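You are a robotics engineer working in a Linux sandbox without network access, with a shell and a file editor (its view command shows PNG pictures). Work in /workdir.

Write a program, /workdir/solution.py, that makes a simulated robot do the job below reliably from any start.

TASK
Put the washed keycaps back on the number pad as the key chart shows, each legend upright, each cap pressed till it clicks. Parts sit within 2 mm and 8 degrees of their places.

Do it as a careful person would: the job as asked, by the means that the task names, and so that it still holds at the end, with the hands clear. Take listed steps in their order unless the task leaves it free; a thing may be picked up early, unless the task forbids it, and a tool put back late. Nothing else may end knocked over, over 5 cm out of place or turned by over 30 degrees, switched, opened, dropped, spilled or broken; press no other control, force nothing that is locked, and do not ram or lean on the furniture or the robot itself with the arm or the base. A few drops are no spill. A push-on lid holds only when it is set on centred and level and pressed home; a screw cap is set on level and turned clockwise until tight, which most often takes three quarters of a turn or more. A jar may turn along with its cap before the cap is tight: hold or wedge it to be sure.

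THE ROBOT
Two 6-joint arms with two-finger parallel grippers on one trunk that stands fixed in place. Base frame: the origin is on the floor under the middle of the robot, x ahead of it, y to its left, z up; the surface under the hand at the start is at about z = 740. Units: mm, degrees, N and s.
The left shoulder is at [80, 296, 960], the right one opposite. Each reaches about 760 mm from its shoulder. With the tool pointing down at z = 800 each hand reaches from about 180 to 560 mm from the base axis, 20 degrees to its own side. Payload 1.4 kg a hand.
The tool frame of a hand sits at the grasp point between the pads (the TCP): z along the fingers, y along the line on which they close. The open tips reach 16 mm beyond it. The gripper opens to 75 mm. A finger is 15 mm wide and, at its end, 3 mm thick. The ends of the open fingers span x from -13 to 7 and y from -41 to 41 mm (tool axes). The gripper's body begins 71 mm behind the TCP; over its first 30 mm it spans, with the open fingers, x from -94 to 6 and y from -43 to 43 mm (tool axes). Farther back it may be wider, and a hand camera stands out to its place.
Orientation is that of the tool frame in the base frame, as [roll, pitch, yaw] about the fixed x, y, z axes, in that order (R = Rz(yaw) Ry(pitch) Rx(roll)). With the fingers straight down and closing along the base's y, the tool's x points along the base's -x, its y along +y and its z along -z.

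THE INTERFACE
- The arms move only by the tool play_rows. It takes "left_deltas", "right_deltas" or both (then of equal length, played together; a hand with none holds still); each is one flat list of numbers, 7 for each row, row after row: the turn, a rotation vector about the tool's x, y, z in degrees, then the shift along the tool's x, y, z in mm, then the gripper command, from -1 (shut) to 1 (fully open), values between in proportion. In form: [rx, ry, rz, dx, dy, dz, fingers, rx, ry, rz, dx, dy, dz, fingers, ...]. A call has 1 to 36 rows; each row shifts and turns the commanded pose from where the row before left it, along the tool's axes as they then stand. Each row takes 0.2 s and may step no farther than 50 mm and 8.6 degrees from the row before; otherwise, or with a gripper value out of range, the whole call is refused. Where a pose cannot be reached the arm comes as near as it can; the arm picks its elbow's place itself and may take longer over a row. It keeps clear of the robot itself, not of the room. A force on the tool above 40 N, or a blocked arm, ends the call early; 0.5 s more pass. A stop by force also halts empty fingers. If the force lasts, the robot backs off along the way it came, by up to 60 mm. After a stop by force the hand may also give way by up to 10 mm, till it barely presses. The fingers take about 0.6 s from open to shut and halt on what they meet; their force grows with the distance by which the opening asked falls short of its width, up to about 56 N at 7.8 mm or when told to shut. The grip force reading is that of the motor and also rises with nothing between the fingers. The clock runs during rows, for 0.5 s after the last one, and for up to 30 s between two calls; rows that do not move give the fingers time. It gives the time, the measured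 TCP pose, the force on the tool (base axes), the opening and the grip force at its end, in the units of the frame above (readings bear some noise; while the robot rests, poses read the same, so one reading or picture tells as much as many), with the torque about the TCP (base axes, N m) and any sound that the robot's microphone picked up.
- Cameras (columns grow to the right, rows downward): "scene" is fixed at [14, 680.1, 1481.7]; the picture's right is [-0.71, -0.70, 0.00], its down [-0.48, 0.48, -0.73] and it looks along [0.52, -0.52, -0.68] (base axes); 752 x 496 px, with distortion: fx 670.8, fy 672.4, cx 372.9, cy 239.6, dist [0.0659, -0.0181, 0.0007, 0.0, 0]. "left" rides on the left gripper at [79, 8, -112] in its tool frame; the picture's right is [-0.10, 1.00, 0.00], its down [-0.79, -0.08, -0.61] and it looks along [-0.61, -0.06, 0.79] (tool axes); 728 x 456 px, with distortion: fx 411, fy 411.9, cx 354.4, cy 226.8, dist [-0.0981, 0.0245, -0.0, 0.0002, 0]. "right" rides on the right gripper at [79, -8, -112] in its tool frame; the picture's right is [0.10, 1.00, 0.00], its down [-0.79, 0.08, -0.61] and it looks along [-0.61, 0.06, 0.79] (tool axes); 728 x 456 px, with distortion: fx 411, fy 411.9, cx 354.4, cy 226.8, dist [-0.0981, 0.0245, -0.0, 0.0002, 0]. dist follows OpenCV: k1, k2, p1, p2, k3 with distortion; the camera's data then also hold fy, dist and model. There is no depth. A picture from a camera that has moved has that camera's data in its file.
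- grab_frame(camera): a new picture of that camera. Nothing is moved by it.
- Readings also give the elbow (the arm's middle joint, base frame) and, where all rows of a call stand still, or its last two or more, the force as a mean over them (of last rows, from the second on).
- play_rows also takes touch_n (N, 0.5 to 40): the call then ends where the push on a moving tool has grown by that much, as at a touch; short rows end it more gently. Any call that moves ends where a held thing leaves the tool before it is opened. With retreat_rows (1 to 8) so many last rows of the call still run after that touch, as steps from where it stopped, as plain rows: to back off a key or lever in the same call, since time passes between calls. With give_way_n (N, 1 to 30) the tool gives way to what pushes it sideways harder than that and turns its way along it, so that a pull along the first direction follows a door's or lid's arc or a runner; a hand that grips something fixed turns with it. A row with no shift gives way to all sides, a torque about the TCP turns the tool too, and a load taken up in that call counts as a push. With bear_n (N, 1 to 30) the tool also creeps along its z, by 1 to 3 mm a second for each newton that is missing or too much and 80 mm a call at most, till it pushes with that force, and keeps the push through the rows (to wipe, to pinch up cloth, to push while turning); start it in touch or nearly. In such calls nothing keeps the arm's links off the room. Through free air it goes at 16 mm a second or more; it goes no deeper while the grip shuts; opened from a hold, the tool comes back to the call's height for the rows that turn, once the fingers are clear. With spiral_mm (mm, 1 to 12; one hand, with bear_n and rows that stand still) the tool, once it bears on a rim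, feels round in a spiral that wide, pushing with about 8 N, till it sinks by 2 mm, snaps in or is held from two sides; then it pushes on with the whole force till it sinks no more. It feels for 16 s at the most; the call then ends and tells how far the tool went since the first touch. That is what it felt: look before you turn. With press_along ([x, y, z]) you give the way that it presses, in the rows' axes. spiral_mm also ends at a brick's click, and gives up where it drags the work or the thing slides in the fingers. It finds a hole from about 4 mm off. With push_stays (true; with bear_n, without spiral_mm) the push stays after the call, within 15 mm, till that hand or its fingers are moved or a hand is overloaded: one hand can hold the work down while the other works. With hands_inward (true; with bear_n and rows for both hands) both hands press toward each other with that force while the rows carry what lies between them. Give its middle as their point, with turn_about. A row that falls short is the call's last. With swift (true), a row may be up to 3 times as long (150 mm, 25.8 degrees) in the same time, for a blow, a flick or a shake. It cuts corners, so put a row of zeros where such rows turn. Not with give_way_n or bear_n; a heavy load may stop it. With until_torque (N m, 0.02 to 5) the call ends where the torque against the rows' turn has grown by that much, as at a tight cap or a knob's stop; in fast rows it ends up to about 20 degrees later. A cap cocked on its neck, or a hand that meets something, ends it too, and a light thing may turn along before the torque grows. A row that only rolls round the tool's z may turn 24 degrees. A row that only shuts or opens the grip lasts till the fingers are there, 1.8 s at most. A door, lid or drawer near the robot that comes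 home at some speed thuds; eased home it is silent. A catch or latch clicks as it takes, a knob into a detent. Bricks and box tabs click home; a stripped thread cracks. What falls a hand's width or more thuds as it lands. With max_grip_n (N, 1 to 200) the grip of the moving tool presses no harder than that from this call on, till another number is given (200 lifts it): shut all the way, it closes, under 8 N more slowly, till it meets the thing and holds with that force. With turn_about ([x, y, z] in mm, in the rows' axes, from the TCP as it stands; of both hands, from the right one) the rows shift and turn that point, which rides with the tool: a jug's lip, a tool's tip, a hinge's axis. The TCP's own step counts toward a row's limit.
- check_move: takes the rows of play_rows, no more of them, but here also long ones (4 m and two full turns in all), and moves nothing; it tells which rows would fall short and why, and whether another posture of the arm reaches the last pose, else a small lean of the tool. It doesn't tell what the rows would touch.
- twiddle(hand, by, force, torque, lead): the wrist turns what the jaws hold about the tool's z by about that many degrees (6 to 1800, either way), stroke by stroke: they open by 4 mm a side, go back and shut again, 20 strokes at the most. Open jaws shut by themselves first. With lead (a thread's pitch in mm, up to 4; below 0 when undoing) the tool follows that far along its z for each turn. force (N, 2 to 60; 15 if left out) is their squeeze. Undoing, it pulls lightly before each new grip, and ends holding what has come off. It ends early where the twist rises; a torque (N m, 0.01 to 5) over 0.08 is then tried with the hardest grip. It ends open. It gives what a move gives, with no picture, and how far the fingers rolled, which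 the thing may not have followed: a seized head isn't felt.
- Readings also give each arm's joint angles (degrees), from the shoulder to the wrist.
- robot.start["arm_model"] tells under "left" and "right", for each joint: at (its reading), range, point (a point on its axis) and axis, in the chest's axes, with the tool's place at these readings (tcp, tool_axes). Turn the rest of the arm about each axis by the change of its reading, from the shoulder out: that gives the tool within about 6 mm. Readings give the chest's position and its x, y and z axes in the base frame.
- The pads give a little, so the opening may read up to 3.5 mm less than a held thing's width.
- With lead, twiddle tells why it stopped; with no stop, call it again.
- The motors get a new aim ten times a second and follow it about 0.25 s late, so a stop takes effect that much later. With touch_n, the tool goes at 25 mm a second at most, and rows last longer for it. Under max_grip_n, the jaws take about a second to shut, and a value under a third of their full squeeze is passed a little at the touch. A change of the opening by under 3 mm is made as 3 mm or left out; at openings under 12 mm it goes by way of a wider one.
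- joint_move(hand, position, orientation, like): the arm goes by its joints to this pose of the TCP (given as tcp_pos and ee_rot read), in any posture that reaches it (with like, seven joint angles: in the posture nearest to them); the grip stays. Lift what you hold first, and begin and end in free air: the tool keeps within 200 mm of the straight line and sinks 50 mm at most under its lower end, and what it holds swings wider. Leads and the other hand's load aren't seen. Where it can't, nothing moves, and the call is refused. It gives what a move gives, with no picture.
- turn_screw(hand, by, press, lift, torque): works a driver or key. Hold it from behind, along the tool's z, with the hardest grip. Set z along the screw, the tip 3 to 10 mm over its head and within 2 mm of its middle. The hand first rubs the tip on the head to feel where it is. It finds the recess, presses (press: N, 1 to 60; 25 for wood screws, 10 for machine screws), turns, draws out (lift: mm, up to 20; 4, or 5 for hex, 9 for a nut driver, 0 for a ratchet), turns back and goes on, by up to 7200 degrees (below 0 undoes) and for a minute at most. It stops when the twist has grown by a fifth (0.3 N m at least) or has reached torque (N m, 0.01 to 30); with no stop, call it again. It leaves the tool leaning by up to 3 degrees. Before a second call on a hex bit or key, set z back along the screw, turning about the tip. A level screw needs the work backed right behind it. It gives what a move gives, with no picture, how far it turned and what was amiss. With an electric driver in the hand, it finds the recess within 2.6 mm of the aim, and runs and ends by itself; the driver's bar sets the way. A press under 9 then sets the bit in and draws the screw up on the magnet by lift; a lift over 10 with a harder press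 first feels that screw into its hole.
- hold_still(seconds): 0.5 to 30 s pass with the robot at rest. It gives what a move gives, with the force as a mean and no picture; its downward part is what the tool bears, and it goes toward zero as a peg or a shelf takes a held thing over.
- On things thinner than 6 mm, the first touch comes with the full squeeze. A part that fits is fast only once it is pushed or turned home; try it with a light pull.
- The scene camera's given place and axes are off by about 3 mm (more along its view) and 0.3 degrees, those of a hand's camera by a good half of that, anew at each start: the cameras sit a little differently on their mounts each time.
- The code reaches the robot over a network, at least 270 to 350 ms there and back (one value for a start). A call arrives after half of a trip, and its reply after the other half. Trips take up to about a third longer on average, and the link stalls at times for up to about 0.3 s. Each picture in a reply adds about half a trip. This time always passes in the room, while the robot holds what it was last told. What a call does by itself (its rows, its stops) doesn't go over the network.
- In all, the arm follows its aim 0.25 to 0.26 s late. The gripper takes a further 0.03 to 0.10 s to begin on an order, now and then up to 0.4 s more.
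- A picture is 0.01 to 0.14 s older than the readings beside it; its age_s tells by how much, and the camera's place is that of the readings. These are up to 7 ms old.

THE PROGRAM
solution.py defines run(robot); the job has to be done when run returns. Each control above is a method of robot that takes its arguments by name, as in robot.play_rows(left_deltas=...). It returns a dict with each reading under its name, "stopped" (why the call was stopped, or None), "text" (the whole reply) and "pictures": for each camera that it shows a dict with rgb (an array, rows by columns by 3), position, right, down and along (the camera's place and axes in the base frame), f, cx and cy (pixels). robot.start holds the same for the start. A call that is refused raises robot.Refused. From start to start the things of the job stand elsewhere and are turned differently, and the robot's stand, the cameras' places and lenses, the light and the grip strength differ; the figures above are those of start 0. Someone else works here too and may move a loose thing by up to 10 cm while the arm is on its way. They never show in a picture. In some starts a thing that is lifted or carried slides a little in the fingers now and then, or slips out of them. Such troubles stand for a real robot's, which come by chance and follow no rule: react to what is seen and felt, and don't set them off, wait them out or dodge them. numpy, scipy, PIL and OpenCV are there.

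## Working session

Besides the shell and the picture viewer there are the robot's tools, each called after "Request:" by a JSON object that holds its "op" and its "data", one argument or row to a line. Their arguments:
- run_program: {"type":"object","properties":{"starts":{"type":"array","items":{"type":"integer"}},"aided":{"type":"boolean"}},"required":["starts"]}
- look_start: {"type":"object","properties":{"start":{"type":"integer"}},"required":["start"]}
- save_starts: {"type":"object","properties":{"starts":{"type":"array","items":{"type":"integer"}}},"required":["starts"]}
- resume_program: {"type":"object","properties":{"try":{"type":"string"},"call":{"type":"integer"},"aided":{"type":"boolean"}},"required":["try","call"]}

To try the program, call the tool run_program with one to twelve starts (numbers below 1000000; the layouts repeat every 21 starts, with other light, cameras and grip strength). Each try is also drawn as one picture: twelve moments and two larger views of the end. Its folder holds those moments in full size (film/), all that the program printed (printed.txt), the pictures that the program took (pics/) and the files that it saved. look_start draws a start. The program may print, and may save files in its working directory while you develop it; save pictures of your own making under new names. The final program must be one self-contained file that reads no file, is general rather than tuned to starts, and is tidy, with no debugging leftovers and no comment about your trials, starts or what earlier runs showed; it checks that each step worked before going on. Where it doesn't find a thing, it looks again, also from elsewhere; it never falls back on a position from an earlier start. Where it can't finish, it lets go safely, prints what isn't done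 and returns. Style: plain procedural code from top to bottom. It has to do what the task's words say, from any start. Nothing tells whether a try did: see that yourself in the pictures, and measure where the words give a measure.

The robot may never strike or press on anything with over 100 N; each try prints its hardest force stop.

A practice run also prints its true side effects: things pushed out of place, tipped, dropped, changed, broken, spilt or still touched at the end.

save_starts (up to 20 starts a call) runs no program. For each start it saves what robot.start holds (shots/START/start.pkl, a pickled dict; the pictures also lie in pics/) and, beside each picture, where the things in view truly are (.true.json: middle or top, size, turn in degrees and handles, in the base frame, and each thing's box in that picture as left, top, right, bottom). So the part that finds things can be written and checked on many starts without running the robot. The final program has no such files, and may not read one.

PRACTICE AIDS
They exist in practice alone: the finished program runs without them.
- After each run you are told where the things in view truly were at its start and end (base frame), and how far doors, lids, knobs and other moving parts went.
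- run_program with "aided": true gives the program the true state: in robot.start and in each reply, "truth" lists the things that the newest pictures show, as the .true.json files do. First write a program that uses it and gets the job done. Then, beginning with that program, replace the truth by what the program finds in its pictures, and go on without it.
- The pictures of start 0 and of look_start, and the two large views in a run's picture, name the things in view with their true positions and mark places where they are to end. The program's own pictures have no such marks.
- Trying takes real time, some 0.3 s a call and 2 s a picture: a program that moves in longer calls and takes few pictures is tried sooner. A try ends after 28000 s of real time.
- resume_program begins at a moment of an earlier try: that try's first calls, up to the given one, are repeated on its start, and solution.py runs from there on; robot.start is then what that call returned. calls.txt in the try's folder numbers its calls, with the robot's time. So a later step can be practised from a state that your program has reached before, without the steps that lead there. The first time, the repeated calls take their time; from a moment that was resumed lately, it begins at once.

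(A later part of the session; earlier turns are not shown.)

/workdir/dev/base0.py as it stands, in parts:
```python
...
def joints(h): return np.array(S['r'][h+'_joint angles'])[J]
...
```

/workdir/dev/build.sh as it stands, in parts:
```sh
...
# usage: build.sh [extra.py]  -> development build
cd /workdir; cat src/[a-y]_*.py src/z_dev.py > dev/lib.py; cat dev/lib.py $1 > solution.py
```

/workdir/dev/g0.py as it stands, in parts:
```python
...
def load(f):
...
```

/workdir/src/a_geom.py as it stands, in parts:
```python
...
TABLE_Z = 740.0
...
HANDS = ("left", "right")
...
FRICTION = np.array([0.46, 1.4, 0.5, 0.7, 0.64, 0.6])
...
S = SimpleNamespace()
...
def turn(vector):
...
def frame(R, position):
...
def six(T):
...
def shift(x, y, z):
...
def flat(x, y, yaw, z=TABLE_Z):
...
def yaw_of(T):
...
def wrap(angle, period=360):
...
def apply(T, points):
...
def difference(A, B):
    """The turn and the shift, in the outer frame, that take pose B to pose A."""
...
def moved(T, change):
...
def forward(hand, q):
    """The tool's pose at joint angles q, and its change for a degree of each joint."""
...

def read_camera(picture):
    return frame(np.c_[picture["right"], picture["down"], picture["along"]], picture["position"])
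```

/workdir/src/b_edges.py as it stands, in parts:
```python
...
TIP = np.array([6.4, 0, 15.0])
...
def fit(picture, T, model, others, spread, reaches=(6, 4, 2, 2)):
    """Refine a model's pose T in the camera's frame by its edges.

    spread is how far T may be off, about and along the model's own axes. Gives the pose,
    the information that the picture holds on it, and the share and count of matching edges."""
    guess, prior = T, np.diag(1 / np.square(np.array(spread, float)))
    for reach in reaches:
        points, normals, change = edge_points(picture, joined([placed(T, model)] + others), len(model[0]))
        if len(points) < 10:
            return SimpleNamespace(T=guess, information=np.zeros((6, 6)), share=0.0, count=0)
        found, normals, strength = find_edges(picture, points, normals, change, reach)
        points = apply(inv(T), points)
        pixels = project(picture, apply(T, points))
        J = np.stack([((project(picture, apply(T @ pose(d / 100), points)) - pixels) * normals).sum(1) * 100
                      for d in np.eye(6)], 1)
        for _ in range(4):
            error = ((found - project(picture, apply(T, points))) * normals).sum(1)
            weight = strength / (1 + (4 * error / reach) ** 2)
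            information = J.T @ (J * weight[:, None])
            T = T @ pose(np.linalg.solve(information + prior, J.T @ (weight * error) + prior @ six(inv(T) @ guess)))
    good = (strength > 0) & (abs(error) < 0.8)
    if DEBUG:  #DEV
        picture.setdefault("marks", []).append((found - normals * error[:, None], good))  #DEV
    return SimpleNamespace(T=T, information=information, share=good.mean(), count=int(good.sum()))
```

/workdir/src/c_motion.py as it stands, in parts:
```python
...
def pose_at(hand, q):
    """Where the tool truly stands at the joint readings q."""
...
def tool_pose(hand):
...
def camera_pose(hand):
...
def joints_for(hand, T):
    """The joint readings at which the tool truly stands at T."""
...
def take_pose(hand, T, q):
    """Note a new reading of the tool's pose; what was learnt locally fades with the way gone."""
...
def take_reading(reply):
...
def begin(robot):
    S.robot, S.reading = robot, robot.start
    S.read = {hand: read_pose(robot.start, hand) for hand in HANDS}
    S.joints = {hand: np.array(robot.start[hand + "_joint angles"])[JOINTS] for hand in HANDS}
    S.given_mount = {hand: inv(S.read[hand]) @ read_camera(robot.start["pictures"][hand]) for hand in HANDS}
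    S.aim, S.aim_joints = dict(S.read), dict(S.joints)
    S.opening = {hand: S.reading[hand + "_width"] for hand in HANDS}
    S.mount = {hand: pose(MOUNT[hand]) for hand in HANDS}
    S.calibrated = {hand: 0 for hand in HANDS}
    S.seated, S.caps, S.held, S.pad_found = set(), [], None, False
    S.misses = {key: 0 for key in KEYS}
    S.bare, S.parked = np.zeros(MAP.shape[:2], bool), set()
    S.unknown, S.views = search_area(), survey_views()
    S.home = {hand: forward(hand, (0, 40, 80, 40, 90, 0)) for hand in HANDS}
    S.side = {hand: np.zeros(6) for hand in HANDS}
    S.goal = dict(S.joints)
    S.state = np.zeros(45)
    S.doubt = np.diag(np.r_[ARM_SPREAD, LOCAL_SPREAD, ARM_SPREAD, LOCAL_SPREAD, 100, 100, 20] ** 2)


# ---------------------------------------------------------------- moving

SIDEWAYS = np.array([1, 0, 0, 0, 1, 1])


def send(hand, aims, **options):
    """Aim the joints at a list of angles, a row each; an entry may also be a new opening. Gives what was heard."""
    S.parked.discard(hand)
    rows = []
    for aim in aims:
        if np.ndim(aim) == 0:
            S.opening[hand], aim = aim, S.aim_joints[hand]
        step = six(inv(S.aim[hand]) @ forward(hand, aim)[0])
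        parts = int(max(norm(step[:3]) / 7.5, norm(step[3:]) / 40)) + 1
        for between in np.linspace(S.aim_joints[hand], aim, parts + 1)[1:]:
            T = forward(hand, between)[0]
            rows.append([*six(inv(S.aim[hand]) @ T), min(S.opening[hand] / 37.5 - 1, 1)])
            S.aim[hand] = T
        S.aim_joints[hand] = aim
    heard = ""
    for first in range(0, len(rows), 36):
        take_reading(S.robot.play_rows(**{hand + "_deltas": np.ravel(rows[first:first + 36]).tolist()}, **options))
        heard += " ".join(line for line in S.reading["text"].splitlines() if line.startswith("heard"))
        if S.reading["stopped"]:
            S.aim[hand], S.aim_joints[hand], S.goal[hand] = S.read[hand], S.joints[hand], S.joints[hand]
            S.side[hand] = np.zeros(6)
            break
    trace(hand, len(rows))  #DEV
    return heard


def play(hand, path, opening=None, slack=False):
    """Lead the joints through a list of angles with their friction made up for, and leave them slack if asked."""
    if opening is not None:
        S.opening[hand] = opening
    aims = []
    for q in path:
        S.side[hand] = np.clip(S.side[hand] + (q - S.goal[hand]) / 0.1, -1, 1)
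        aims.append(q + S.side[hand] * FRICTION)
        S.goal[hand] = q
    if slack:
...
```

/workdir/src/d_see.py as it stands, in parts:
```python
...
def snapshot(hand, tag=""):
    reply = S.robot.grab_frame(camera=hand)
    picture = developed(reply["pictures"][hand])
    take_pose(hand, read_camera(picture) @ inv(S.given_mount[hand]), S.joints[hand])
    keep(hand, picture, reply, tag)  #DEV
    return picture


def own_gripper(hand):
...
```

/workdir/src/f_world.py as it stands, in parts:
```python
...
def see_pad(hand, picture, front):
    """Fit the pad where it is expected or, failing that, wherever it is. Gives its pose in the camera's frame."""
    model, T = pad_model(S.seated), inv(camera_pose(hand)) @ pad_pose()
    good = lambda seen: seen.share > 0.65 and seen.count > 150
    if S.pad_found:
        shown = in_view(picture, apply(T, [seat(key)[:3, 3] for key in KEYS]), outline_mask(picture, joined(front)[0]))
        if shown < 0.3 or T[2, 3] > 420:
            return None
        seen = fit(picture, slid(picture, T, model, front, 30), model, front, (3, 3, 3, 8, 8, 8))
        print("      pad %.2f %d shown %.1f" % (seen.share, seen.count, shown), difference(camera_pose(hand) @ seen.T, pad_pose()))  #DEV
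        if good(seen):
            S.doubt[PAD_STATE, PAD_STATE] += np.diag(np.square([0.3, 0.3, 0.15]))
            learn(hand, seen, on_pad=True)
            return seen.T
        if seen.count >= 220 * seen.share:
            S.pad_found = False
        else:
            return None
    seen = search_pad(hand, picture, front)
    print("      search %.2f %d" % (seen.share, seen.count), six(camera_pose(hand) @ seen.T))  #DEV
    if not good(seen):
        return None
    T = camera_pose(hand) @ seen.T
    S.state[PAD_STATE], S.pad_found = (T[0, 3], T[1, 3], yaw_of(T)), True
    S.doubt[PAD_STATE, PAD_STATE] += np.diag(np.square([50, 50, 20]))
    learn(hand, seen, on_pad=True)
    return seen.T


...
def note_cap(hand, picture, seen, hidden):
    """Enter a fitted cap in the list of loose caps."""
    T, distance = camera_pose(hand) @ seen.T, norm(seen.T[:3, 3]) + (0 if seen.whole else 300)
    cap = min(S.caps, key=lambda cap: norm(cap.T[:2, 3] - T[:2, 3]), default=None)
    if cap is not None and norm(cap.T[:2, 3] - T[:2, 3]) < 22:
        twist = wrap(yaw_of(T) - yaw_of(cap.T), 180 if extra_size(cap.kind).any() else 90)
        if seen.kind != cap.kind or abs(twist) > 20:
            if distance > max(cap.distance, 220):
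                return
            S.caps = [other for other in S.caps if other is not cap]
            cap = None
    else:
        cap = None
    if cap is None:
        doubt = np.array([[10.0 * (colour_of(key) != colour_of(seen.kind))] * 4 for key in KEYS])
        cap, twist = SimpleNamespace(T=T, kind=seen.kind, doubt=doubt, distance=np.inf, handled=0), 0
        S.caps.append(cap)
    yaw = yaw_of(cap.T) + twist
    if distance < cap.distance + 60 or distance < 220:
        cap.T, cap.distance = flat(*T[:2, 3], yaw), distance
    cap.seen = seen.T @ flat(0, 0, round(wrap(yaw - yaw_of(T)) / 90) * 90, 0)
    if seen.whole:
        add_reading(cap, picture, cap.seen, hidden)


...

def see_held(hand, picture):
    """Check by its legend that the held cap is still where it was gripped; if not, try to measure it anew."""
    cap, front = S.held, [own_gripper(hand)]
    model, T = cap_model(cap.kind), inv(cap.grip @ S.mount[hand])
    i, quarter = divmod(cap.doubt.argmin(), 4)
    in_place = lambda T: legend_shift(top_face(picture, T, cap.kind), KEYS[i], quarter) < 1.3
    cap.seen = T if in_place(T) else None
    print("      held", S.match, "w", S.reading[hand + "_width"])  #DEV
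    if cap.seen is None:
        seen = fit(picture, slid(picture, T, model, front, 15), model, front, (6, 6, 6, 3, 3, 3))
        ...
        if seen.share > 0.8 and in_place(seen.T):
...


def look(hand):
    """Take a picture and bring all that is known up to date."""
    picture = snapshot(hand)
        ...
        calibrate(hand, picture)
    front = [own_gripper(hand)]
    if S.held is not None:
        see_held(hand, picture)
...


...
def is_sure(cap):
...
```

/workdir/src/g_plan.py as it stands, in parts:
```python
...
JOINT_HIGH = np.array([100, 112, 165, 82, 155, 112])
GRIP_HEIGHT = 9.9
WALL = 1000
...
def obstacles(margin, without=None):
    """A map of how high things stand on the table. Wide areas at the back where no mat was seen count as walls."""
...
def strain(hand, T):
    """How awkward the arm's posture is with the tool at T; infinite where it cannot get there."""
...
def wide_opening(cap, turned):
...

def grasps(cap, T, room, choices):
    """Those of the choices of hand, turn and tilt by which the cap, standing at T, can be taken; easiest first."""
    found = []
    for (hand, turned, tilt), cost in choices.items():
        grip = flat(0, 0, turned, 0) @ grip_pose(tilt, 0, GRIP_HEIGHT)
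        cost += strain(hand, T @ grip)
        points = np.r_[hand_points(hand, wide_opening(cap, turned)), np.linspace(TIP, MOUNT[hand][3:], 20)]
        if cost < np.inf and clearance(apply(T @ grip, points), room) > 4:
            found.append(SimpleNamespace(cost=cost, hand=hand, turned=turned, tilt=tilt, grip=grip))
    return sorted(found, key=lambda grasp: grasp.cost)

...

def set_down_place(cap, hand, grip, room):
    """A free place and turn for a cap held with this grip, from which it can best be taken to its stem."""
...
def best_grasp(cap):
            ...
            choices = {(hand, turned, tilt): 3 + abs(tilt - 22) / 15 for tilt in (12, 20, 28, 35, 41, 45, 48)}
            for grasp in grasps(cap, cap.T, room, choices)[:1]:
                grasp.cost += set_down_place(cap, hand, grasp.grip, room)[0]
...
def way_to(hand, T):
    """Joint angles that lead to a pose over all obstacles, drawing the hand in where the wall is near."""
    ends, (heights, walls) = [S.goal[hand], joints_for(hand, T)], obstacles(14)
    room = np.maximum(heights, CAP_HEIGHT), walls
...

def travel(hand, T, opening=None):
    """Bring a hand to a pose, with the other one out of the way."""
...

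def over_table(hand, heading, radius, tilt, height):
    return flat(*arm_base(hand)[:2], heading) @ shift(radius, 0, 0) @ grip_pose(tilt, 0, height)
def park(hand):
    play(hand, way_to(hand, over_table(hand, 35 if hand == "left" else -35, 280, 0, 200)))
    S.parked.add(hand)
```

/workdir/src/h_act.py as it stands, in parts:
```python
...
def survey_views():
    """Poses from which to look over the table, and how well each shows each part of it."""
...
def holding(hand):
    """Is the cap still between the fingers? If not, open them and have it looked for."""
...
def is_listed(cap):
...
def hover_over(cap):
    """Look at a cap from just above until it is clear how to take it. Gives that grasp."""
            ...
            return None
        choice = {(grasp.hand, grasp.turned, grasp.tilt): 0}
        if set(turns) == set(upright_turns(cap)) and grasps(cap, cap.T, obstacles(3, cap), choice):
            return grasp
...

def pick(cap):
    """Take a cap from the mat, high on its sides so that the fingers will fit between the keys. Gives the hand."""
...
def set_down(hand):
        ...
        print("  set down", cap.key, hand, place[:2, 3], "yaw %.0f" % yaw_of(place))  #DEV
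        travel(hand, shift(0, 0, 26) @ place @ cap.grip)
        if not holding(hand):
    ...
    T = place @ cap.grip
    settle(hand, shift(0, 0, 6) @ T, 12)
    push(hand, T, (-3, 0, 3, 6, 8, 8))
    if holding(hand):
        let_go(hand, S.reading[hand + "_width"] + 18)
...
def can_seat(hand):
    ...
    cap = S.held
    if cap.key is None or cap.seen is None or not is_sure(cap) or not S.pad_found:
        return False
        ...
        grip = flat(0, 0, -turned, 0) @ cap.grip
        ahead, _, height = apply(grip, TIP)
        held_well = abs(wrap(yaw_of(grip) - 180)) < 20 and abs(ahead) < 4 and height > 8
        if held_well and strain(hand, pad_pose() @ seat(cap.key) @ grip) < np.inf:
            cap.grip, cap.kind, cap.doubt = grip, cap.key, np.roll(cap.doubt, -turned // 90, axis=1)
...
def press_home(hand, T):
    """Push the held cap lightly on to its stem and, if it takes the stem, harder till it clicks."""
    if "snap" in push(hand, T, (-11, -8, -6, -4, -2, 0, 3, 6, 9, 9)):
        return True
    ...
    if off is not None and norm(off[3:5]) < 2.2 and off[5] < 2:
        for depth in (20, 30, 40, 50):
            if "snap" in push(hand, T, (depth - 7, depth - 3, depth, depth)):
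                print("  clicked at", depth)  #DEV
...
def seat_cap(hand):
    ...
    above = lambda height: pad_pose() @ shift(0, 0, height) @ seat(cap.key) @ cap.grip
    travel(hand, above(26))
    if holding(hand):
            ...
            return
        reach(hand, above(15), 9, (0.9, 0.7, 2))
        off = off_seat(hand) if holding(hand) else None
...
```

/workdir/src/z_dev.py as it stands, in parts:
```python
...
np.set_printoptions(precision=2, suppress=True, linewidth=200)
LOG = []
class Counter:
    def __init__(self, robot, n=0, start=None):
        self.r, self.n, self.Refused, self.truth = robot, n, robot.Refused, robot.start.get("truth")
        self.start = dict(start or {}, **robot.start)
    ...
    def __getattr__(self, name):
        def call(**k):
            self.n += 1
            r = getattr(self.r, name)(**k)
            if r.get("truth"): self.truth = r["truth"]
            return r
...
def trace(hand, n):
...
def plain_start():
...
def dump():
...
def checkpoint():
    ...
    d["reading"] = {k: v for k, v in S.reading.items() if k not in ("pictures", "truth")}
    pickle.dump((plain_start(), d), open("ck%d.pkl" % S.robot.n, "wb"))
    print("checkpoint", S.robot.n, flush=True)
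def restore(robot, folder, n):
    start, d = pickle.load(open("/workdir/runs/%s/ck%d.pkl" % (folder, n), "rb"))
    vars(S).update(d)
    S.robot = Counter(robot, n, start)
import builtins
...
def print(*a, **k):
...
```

```bash
cd /workdir && python3 - <<'E'
s=open('src/c_motion.py').read()
i=s.index('# ---------------------------------------------------------------- moving')
s=s[:i]+'''# ---------------------------------------------------------------- moving

LIFTING, WRIST_JOINTS = [1, 3], [3, 4, 5]


def send(hand, aims, **options):
    """Aim the joints at a list of angles, a row each; an entry may also be a new opening. Gives what was heard."""
    S.parked.discard(hand)
    rows = []
    for aim in aims:
        if np.ndim(aim) == 0:
            S.opening[hand], aim = aim, S.aim_joints[hand]
        step = six(inv(S.aim[hand]) @ forward(hand, aim)[0])
        parts = int(max(norm(step[:3]) / 7.5, norm(step[3:]) / 40)) + 1
        for between in np.linspace(S.aim_joints[hand], aim, parts + 1)[1:]:
            T = forward(hand, between)[0]
            rows.append([*six(inv(S.aim[hand]) @ T), min(S.opening[hand] / 37.5 - 1, 1)])
            S.aim[hand] = T
        S.aim_joints[hand] = aim
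    heard = ""
    for first in range(0, len(rows), 36):
        take_reading(S.robot.play_rows(**{hand + "_deltas": np.ravel(rows[first:first + 36]).tolist()}, **options))
        heard += " ".join(line for line in S.reading["text"].splitlines() if line.startswith("heard"))
        if S.reading["stopped"]:
            S.aim[hand], S.aim_joints[hand] = S.read[hand], S.joints[hand]
            break
    trace(hand, len(rows))  #DEV
    return heard


def play(hand, path):
    """Lead the joints through a list of angles with their friction made up for, and leave them slack."""
    aims, side = [], np.zeros(6)
    for before, q in zip([S.joints[hand]] + path, path):
        side = np.clip(side + (q - before) / 0.1, -1, 1)
        aims.append(q + side * FRICTION)
    send(hand, aims + aims[-1:] + path[-1:])


def grip_pose(tilt, ahead, height):
    """The tool's pose over a point: leaning outwards, the fingers' lowest corners so far ahead and above."""
    R = turn((0, 180 - tilt, 0))
    return frame(R, (ahead, 0, height) - R @ TIP)


def eased(start, end, count):
    return [start + (end - start) * (1 - np.cos(a)) / 2 for a in np.linspace(0, np.pi, count + 1)[1:]]


def tip_error(hand, q, T):
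    return difference(T @ shift(*TIP), pose_at(hand, q) @ shift(*TIP))


def solved(hand, q, T, joints, scale=np.diag([0.02, 0.02, 0.2, 1, 1, 1])):
    """The angles that, from q and by these joints alone, bring the fingertips nearest to where they are at T."""
    q = q.copy()
    for _ in range(3):
        q[joints] += np.linalg.lstsq(scale @ forward(hand, q)[1][:, joints], scale @ tip_error(hand, q, T))[0]
    return q


def raised(hand, q, height):
    return solved(hand, q, shift(0, 0, height) @ pose_at(hand, q), LIFTING)


def rise(hand, height):
    play(hand, [raised(hand, S.joints[hand], height * part) for part in (0.04, 0.1, 0.2, 0.35, 0.6, 1)])


def settle(hand, q, height):
    """Come down on to joint angles q from this height."""
    top = raised(hand, q, height)
    short = pose_at(hand, top)[2, 3] - tool_pose(hand)[2, 3]
    start = [raised(hand, S.joints[hand], short)] if short > 0 else []
    play(hand, start + [top + (q - top) * part for part in (0, 0, 0.35, 0.65, 0.87, 1)])
    print("      miss", S.joints[hand] - q)  #DEV


def reach(hand, T, height, tolerance):
    """Bring the fingertips to within a tolerance of a pose: ahead, aside and in height.

    The joints stick and slip, so as few as will do are used: kicks of the wrist, or else a new descent."""
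    scale = np.kron(np.eye(2), turn((0, 0, -yaw_of(T)))) / np.r_[3, 3, 2, tolerance][:, None]
    error = lambda q: abs(scale @ tip_error(hand, q, T)).max()
    kick, step = np.ones(6), np.zeros(6)
    for attempt in range(8):
        q, allowed = S.joints[hand], 1 + 0.06 * attempt
        print("      reach", scale @ tip_error(hand, q, T))  #DEV
        if error(q) < allowed or attempt and S.reading["stopped"]:
            return
        last, step = step, solved(hand, q, T, WRIST_JOINTS, scale) - q
        if error(q + step) < allowed - 0.25 and abs(step[3:5]).max() < 1.2:
            step[abs(step) < 0.08] = 0
            kick = np.where(step * last > 0.5 * last ** 2, kick + 0.15, 1)
            send(hand, [q + step + np.sign(step) * kick * FRICTION] * 3 + [q + step])
        else:
            goal, step = solved(hand, q, T, [1] + WRIST_JOINTS, scale), np.zeros(6)
            settle(hand, goal if error(goal) < 0.75 else joints_for(hand, T), height)


def lower(hand, T, beyond):
    """Go straight down to a pose and aim so far beyond it, so that what is met is pressed lightly."""
    q, end = S.joints[hand], solved(hand, S.joints[hand], T, LIFTING)
    past = raised(hand, end, -beyond)
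    path = eased(q, end, 8)[1:-1] + [end + (past - end) * part for part in (0, 0.3, 0.6, 1, 1)]
    return send(hand, [p + np.sign(past - q) * FRICTION for p in path])


def push(hand, T, depth):
    """Aim the tool far below a pose where it is held up; the joints' spring gives 1 N for every 3 mm."""
    down = joints_for(hand, T) - joints_for(hand, shift(0, 0, 10) @ T)
    down[[0, 4, 5]] = 0
    return send(hand, np.linspace(S.aim_joints[hand], S.joints[hand] + down * depth / 10 + np.sign(down) * FRICTION, 5)[[1, 2, 3, 4, 4]])


def ease_off(hand):
    """Take the push off the tool, so that it stays where it is when the fingers open."""
    send(hand, [(S.aim_joints[hand] + S.joints[hand]) / 2, S.joints[hand], S.joints[hand]])


'''
s=s.replace('''    S.side = {hand: np.zeros(6) for hand in HANDS}\n    S.goal = dict(S.joints)\n''','')
open('src/c_motion.py','w').write(s)

s=open('src/d_see.py').read()
s=s.replace('''    take_pose(hand, read_camera(picture) @ inv(S.given_mount[hand]), S.joints[hand])\n''','')
open('src/d_see.py','w').write(s)
s=open('src/c_motion.py').read()
s=s.replace('''    S.given_mount = {hand: inv(S.read[hand]) @ read_camera(robot.start["pictures"][hand]) for hand in HANDS}\n''','')
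open('src/c_motion.py','w').write(s)
s=open('src/a_geom.py').read()
i=s.index('def read_camera')
open('src/a_geom.py','w').write(s[:i])

s=open('src/g_plan.py').read()
s=s.replace("ends, (heights, walls) = [S.goal[hand], joints_for(hand, T)]","ends, (heights, walls) = [S.joints[hand], joints_for(hand, T)]")
i=s.index('def travel'); j=s.index('def over_table')
s=s[:i]+'''def go(hand, T):
    """Bring a hand to a pose, and keep the reckoning of its aim true by how it misses."""
    path = way_to(hand, T)
    play(hand, path)
    if not S.reading["stopped"]:
        miss = np.clip(S.read[hand][:3, 3] - forward(hand, path[-1])[0][:3, 3], -5, 5)
        S.aim[hand] = shift(*0.2 * miss) @ S.aim[hand]
        S.drift = getattr(S, "drift", {"left": 0, "right": 0}); S.drift[hand] = S.drift[hand] + 0.2 * miss; print("      went", miss, S.joints[hand] - path[-1], "drift", S.drift[hand])  #DEV


def travel(hand, T, opening=None):
    """Bring a hand to a pose, with the other one out of the way."""
    for other in set(HANDS) - {hand} - S.parked:
        park(other)
    if opening is not None:
        S.opening[hand] = opening
    go(hand, T)


'''+s[j:]
s=s.replace('''    play(hand, way_to(hand, over_table(hand, 35 if hand == "left" else -35, 280, 0, 200)))''','''    go(hand, over_table(hand, 35 if hand == "left" else -35, 280, 0, 200))''')
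open('src/g_plan.py','w').write(s)

s=open('src/f_world.py').read()
s=s.replace('''        if seen.count >= 220 * seen.share:
            S.pad_found = False
        else:
            return None
''','''        if seen.share > 0.55 or seen.points < 300:
            return None
        S.pad_found = False
''')
open('src/f_world.py','w').write(s)
s=open('src/b_edges.py').read()
s=s.replace("share=0.0, count=0)","share=0.0, count=0, points=0)").replace("count=int(good.sum()))","count=int(good.sum()), points=len(good))")
open('src/b_edges.py','w').write(s)

s=open('src/h_act.py').read()
i=s.index('def pick(cap)'); j=s.index('def set_down')
s=s[:i]+'''def is_held_high(cap):
    """Is the cap held level and so high on its sides that the fingers will fit between the keys?"""
    ahead, aside, height = apply(cap.grip, TIP)
    return cap.seen is not None and height > 8.3 and max(abs(ahead), abs(aside)) < 4 and abs(cap.grip[2, 1]) < 0.1


def pick(cap):
    """Take a cap from the mat. Gives the hand that holds it."""
    grasp = hover_over(cap)
    if grasp is None:
        return None
    hand, along, lift = grasp.hand, flat(0, 0, grasp.turned, 0), 0
    opening, height = wide_opening(cap, grasp.turned), apply(grasp.grip, TIP)[2]
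    for attempt in range(7):
        reach(hand, shift(0, 0, lift) @ cap.T @ grasp.grip, 9, (1.5, 1.5, 0.7))
        look(hand)
        if not is_listed(cap) or cap.seen is None:
            break
        lift = np.clip((camera_pose(hand) @ cap.seen)[2, 3] - TABLE_Z, -4, 4)
        tip = apply(inv(S.mount[hand] @ cap.seen @ along), TIP)
        twist = wrap(yaw_of(inv(cap.T @ along) @ tool_pose(hand)) - 180)
        print("  at cap", tip, "twist %.1f lift %.1f" % (twist, lift))  #DEV
        if abs(np.r_[tip - (0, 0, height), twist] / (2.2, 2.2, 1 if grasp.direct else 1.7, 4)).max() > 1 + 0.1 * attempt:
            continue
        send(hand, [0], max_grip_n=25)
        print("  GRIP h %.1f excess %.1f" % (tip[2], S.reading[hand + "_width"] - opening + 35 - 13.74), S.reading[hand + "_finger_force"])  #DEV
        if S.reading[hand + "_width"] > 9:
            R = turn((0, 0, -twist)) @ (inv(cap.T @ along) @ tool_pose(hand))[:3, :3]
            cap.grip = along @ frame(R, (tip[0] + 0.2, 0, tip[2] - 0.3) - R @ TIP)
            if grasp.direct:
                see_held(hand, snapshot(hand), cap)
            if not grasp.direct or is_held_high(cap) or attempt > 4:
                S.caps, S.held = [other for other in S.caps if other is not cap], cap
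                break
        send(hand, [opening])
    rise(hand, 22)
    return hand if holding(hand) else None


def let_go(hand, opening):
    ease_off(hand)
    send(hand, [opening])
    S.held = None
    rise(hand, 30)


'''+s[j:]
s=s.replace('''    settle(hand, shift(0, 0, 6) @ T, 12)
    push(hand, T, (-3, 0, 3, 6, 8, 8))
''','''    lower(hand, T, 6)
''').replace('''        S.caps.append(cap)
        look(hand)
''','''        S.caps.append(cap)
''').replace("travel(hand, shift(0, 0, 26) @ place @ cap.grip)","travel(hand, shift(0, 0, 22) @ place @ cap.grip)")
s=s.replace('''    if cap.key is None or cap.seen is None or not is_sure(cap) or not S.pad_found:''','''    if cap.key is None or not is_held_high(cap) or not is_sure(cap) or not S.pad_found:''')
s=s.replace('''        ahead, _, height = apply(grip, TIP)
        held_well = abs(wrap(yaw_of(grip) - 180)) < 20 and abs(ahead) < 4 and height > 8
        if held_well and strain(''','''        if abs(wrap(yaw_of(grip) - 180)) < 20 and strain(''')
s=s.replace('''"snap" in push(hand, T, (-11, -8, -6, -4, -2, 0, 3, 6, 9, 9))''','''"snap" in lower(hand, T, 9)''').replace("for depth in (20, 30, 40, 50):","for depth in (45, 60, 75):").replace("push(hand, T, (depth - 7, depth - 3, depth, depth))","push(hand, T, depth)")
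s=s.replace("travel(hand, above(26))","travel(hand, above(24))").replace("reach(hand, above(15), 9, (0.9, 0.7, 2))","reach(hand, above(15), 7, (0.9, 0.7, 2))")
s=s.replace("{(grasp.hand, grasp.turned, grasp.tilt): 0}","{(grasp.hand, grasp.turned, grasp.tilt): 0}").replace("grasps(cap, cap.T, obstacles(3, cap), choice)","grasps(cap, cap.T, obstacles(3, cap), choice, grasp.direct)")
open('src/h_act.py','w').write(s)

s=open('src/g_plan.py').read()
s=s.replace("def grasps(cap, T, room, choices):","def grasps(cap, T, room, choices, direct=True):").replace("grip = flat(0, 0, turned, 0) @ grip_pose(tilt, 0, GRIP_HEIGHT)\n        cost +=","grip = flat(0, 0, turned, 0) @ grip_pose(tilt, 0, GRIP_HEIGHT if direct else FIRM_HEIGHT)\n        cost +=").replace("tilt=tilt, grip=grip))","tilt=tilt, grip=grip, direct=direct))").replace("for grasp in grasps(cap, cap.T, room, choices)[:1]:","for grasp in grasps(cap, cap.T, room, choices, False)[:1]:").replace("GRIP_HEIGHT = 9.9","GRIP_HEIGHT, FIRM_HEIGHT = 9.8, 8.2")
open('src/g_plan.py','w').write(s)
s=open('src/f_world.py').read()
s=s.replace("def see_held(hand, picture):","def see_held(hand, picture, cap):").replace("    cap, front = S.held, [own_gripper(hand)]\n","    front = [own_gripper(hand)]\n").replace("see_held(hand, picture)\n","see_held(hand, picture, S.held)\n")
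open('src/f_world.py','w').write(s)
s=open('src/z_dev.py').read()
s=s.replace('''            r = getattr(self.r, name)(**k)
''','''            t0 = time.time(); r = getattr(self.r, name)(**k); WALL_TIME[name] = WALL_TIME.get(name, 0) + np.array([1, time.time() - t0])
''').replace("LOG = []\n","LOG = []\nWALL_TIME = {}\nT0 = time.time()\n").replace('''    print("checkpoint", S.robot.n, flush=True)''','''    print("checkpoint", S.robot.n, "wall %.0f cpu %.0f" % (time.time() - T0, time.process_time()), WALL_TIME, flush=True)''')
s=s.replace('''    pickle.dump((plain_start(), d), open("ck%d.pkl" % S.robot.n, "wb"))''','''    d.pop("views", None)
    pickle.dump((plain_start() if not getattr(S, "saved", 0) else None, d), open("ck%d.pkl" % S.robot.n, "wb")); S.saved = S.robot.n if not getattr(S, "saved", 0) else S.saved''').replace('''    vars(S).update(d)
    S.robot = Counter(robot, n, start)''','''    start = start or pickle.load(open("/workdir/runs/%s/ck%d.pkl" % (folder, d["saved"]), "rb"))[0]
    vars(S).update(d)
    S.robot = Counter(robot, n, start); S.views = survey_views(); S.saved = 0''')
open('src/z_dev.py','w').write(s)
E
grep -n "S.goal\|S.side" src/*.py; cat > dev/x7.py <<'E'
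def run(robot):
    begin(Counter(robot)); hand="left"
    def probe(tag):
        M=[]
        for x,y in ((450,150),(400,250),(480,280),(420,120)):
            q=joints_for(hand,flat(x,y,0)@grip_pose(25,0,110)); play(hand,eased(S.joints[hand],q,12)); M.append(S.joints[hand]-q)
        print(tag,np.mean(M,0),np.std(M,0))
    def resync():
        T=forward(hand,S.joints[hand])[0]
        r=S.robot.joint_move(hand=hand,position=S.reading[hand+"_tcp_pos"],orientation=S.reading[hand+"_ee_rot"]); print(r["text"][:60],r["time_s"]-S.reading["time_s"])
        S.aim[hand],S.aim_joints[hand]=S.read[hand],S.joints[hand]; q=S.joints[hand]; take_reading(r); print("moved",S.joints[hand]-q)
    probe("start"); resync(); probe("resynced")
    S.aim[hand]=moved(S.aim[hand],np.array([1.5,0,0,8,5,-6])); probe("corrupt"); resync(); probe("resynced"); resync(); probe("resynced")
E
bash dev/build.sh dev/x7.py
```

```text
(no output)
```

Request:
{"op": "run_program", "data": {
  "starts": [1],
  "aided": true
}}

```text
start 1: the program ran to its end; ended at 79 s after 23 calls; force stops 0; side effects: none; picture: runs/022_start1/film.png
truly, at the start (base frame, mm): num lock keycap middle [363.0, 133.0, 746.0], turned -89.0 degrees; slash keycap middle [438.0, 302.0, 746.0], turned -154.0 degrees; star keycap middle [357.0, 375.0, 746.0], turned 168.0 degrees; minus keycap middle [539.0, 288.0, 746.0], turned 176.0 degrees; digit seven keycap middle [336.0, 74.0, 746.0], turned 74.0 degrees; digit eight keycap middle [558.0, 226.0, 746.0], turned -171.0 degrees; digit nine keycap middle [594.0, -207.0, 746.0], turned -140.0 degrees; plus keycap middle [454.0, -62.0, 746.0], turned -145.0 degrees; digit four keycap middle [600.0, 226.0, 746.0], turned 144.0 degrees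; digit five keycap middle [639.0, -176.0, 746.0], turned 5.0 degrees; digit six keycap middle [501.0, 267.0, 746.0], turned -131.0 degrees; digit one keycap middle [505.0, 223.0, 746.0], turned 155.0 degrees; digit two keycap middle [549.0, -28.0, 746.0], turned -17.0 degrees; digit three keycap middle [441.0, 10.0, 746.0], turned -59.0 degrees; enter keycap middle [514.0, 376.0, 746.0], turned -97.0 degrees; digit zero keycap middle [523.0, -145.0, 746.0], turned 168.0 degrees
truly, at the end (base frame, mm): num lock keycap middle [363.0, 133.0, 746.0], turned -89.0 degrees; slash keycap middle [438.0, 302.0, 746.0], turned -154.0 degrees; star keycap middle [357.0, 375.0, 746.0], turned 168.0 degrees; minus keycap middle [539.0, 288.0, 746.0], turned 176.0 degrees; digit seven keycap middle [336.0, 74.0, 746.0], turned 74.0 degrees; digit nine keycap middle [594.0, -207.0, 746.0], turned -140.0 degrees; plus keycap middle [454.0, -62.0, 746.0], turned -145.0 degrees; digit five keycap middle [639.0, -176.0, 746.0], turned 5.0 degrees; digit six keycap middle [501.0, 267.0, 746.0], turned -131.0 degrees; digit one keycap middle [505.0, 223.0, 746.0], turned 155.0 degrees; digit two keycap middle [549.0, -28.0, 746.0], turned -17.0 degrees; digit three keycap middle [441.0, 10.0, 746.0], turned -59.0 degrees; enter keycap middle [514.0, 376.0, 746.0], turned -97.0 degrees; digit zero keycap middle [523.0, -145.0, 746.0], turned 168.0 degrees; decimal point keycap middle [439.0, -126.0, 746.0], turned 146.0 degrees; digit zero switch stem middle [485.0, 119.0, 765.0], slid to -0.0 (shut 0.0, open 3.0)
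truly, parts that move: digit zero switch stem slides from 0 (shut) to 3 (open) mm: -0 at the start, -0 to -0 on the way, -0 at the end
```

```bash
cd /workdir && d=$(ls -d runs/* | tail -1); grep -v "^   #" $d/out.txt | cut -c1-150
```

```text
start [-0.07 -0.03  0.1   0.16 -0.24 -0.19] [0.04 0.2  0.49 0.35 0.14 0.06]
time_s: 16.8
left_tcp_pos: [417.8, 120.4, 866.0]
left_ee_rot 1.1000000000000014
moved [-0.06  0.08 -0.08  0.09 -0.07 -0.03]
resynced [ 0.02  0.08  0.17  0.11  0.02 -0.21] [0.04 0.13 0.36 0.17 0.24 0.02]
corrupt [ 0.39 -1.79  1.85 -0.01 -1.14  0.81] [0.17 0.19 0.52 0.3  0.07 0.1 ]
time_s: 47.7
left_tcp_pos: [409.9, 115.8, 871.0]
left_ee_rot 1.1000000000000014
moved [-0.01 -0.    0.03 -0.03 -0.01 -0.01]
resynced [-0.03  0.25  0.03  0.1  -0.04 -0.05] [0.08 0.19 0.4  0.09 0.3  0.09]
time_s: 63.7
left_tcp_pos: [420.8, 119.2, 865.1]
left_ee_rot 1.1000000000000014
moved [-0.03  0.02  0.01 -0.02  0.03  0.07]
resynced [-0.05  0.15  0.04 -0.03 -0.12 -0.09] [0.09 0.26 0.18 0.12 0.3  0.13]
```

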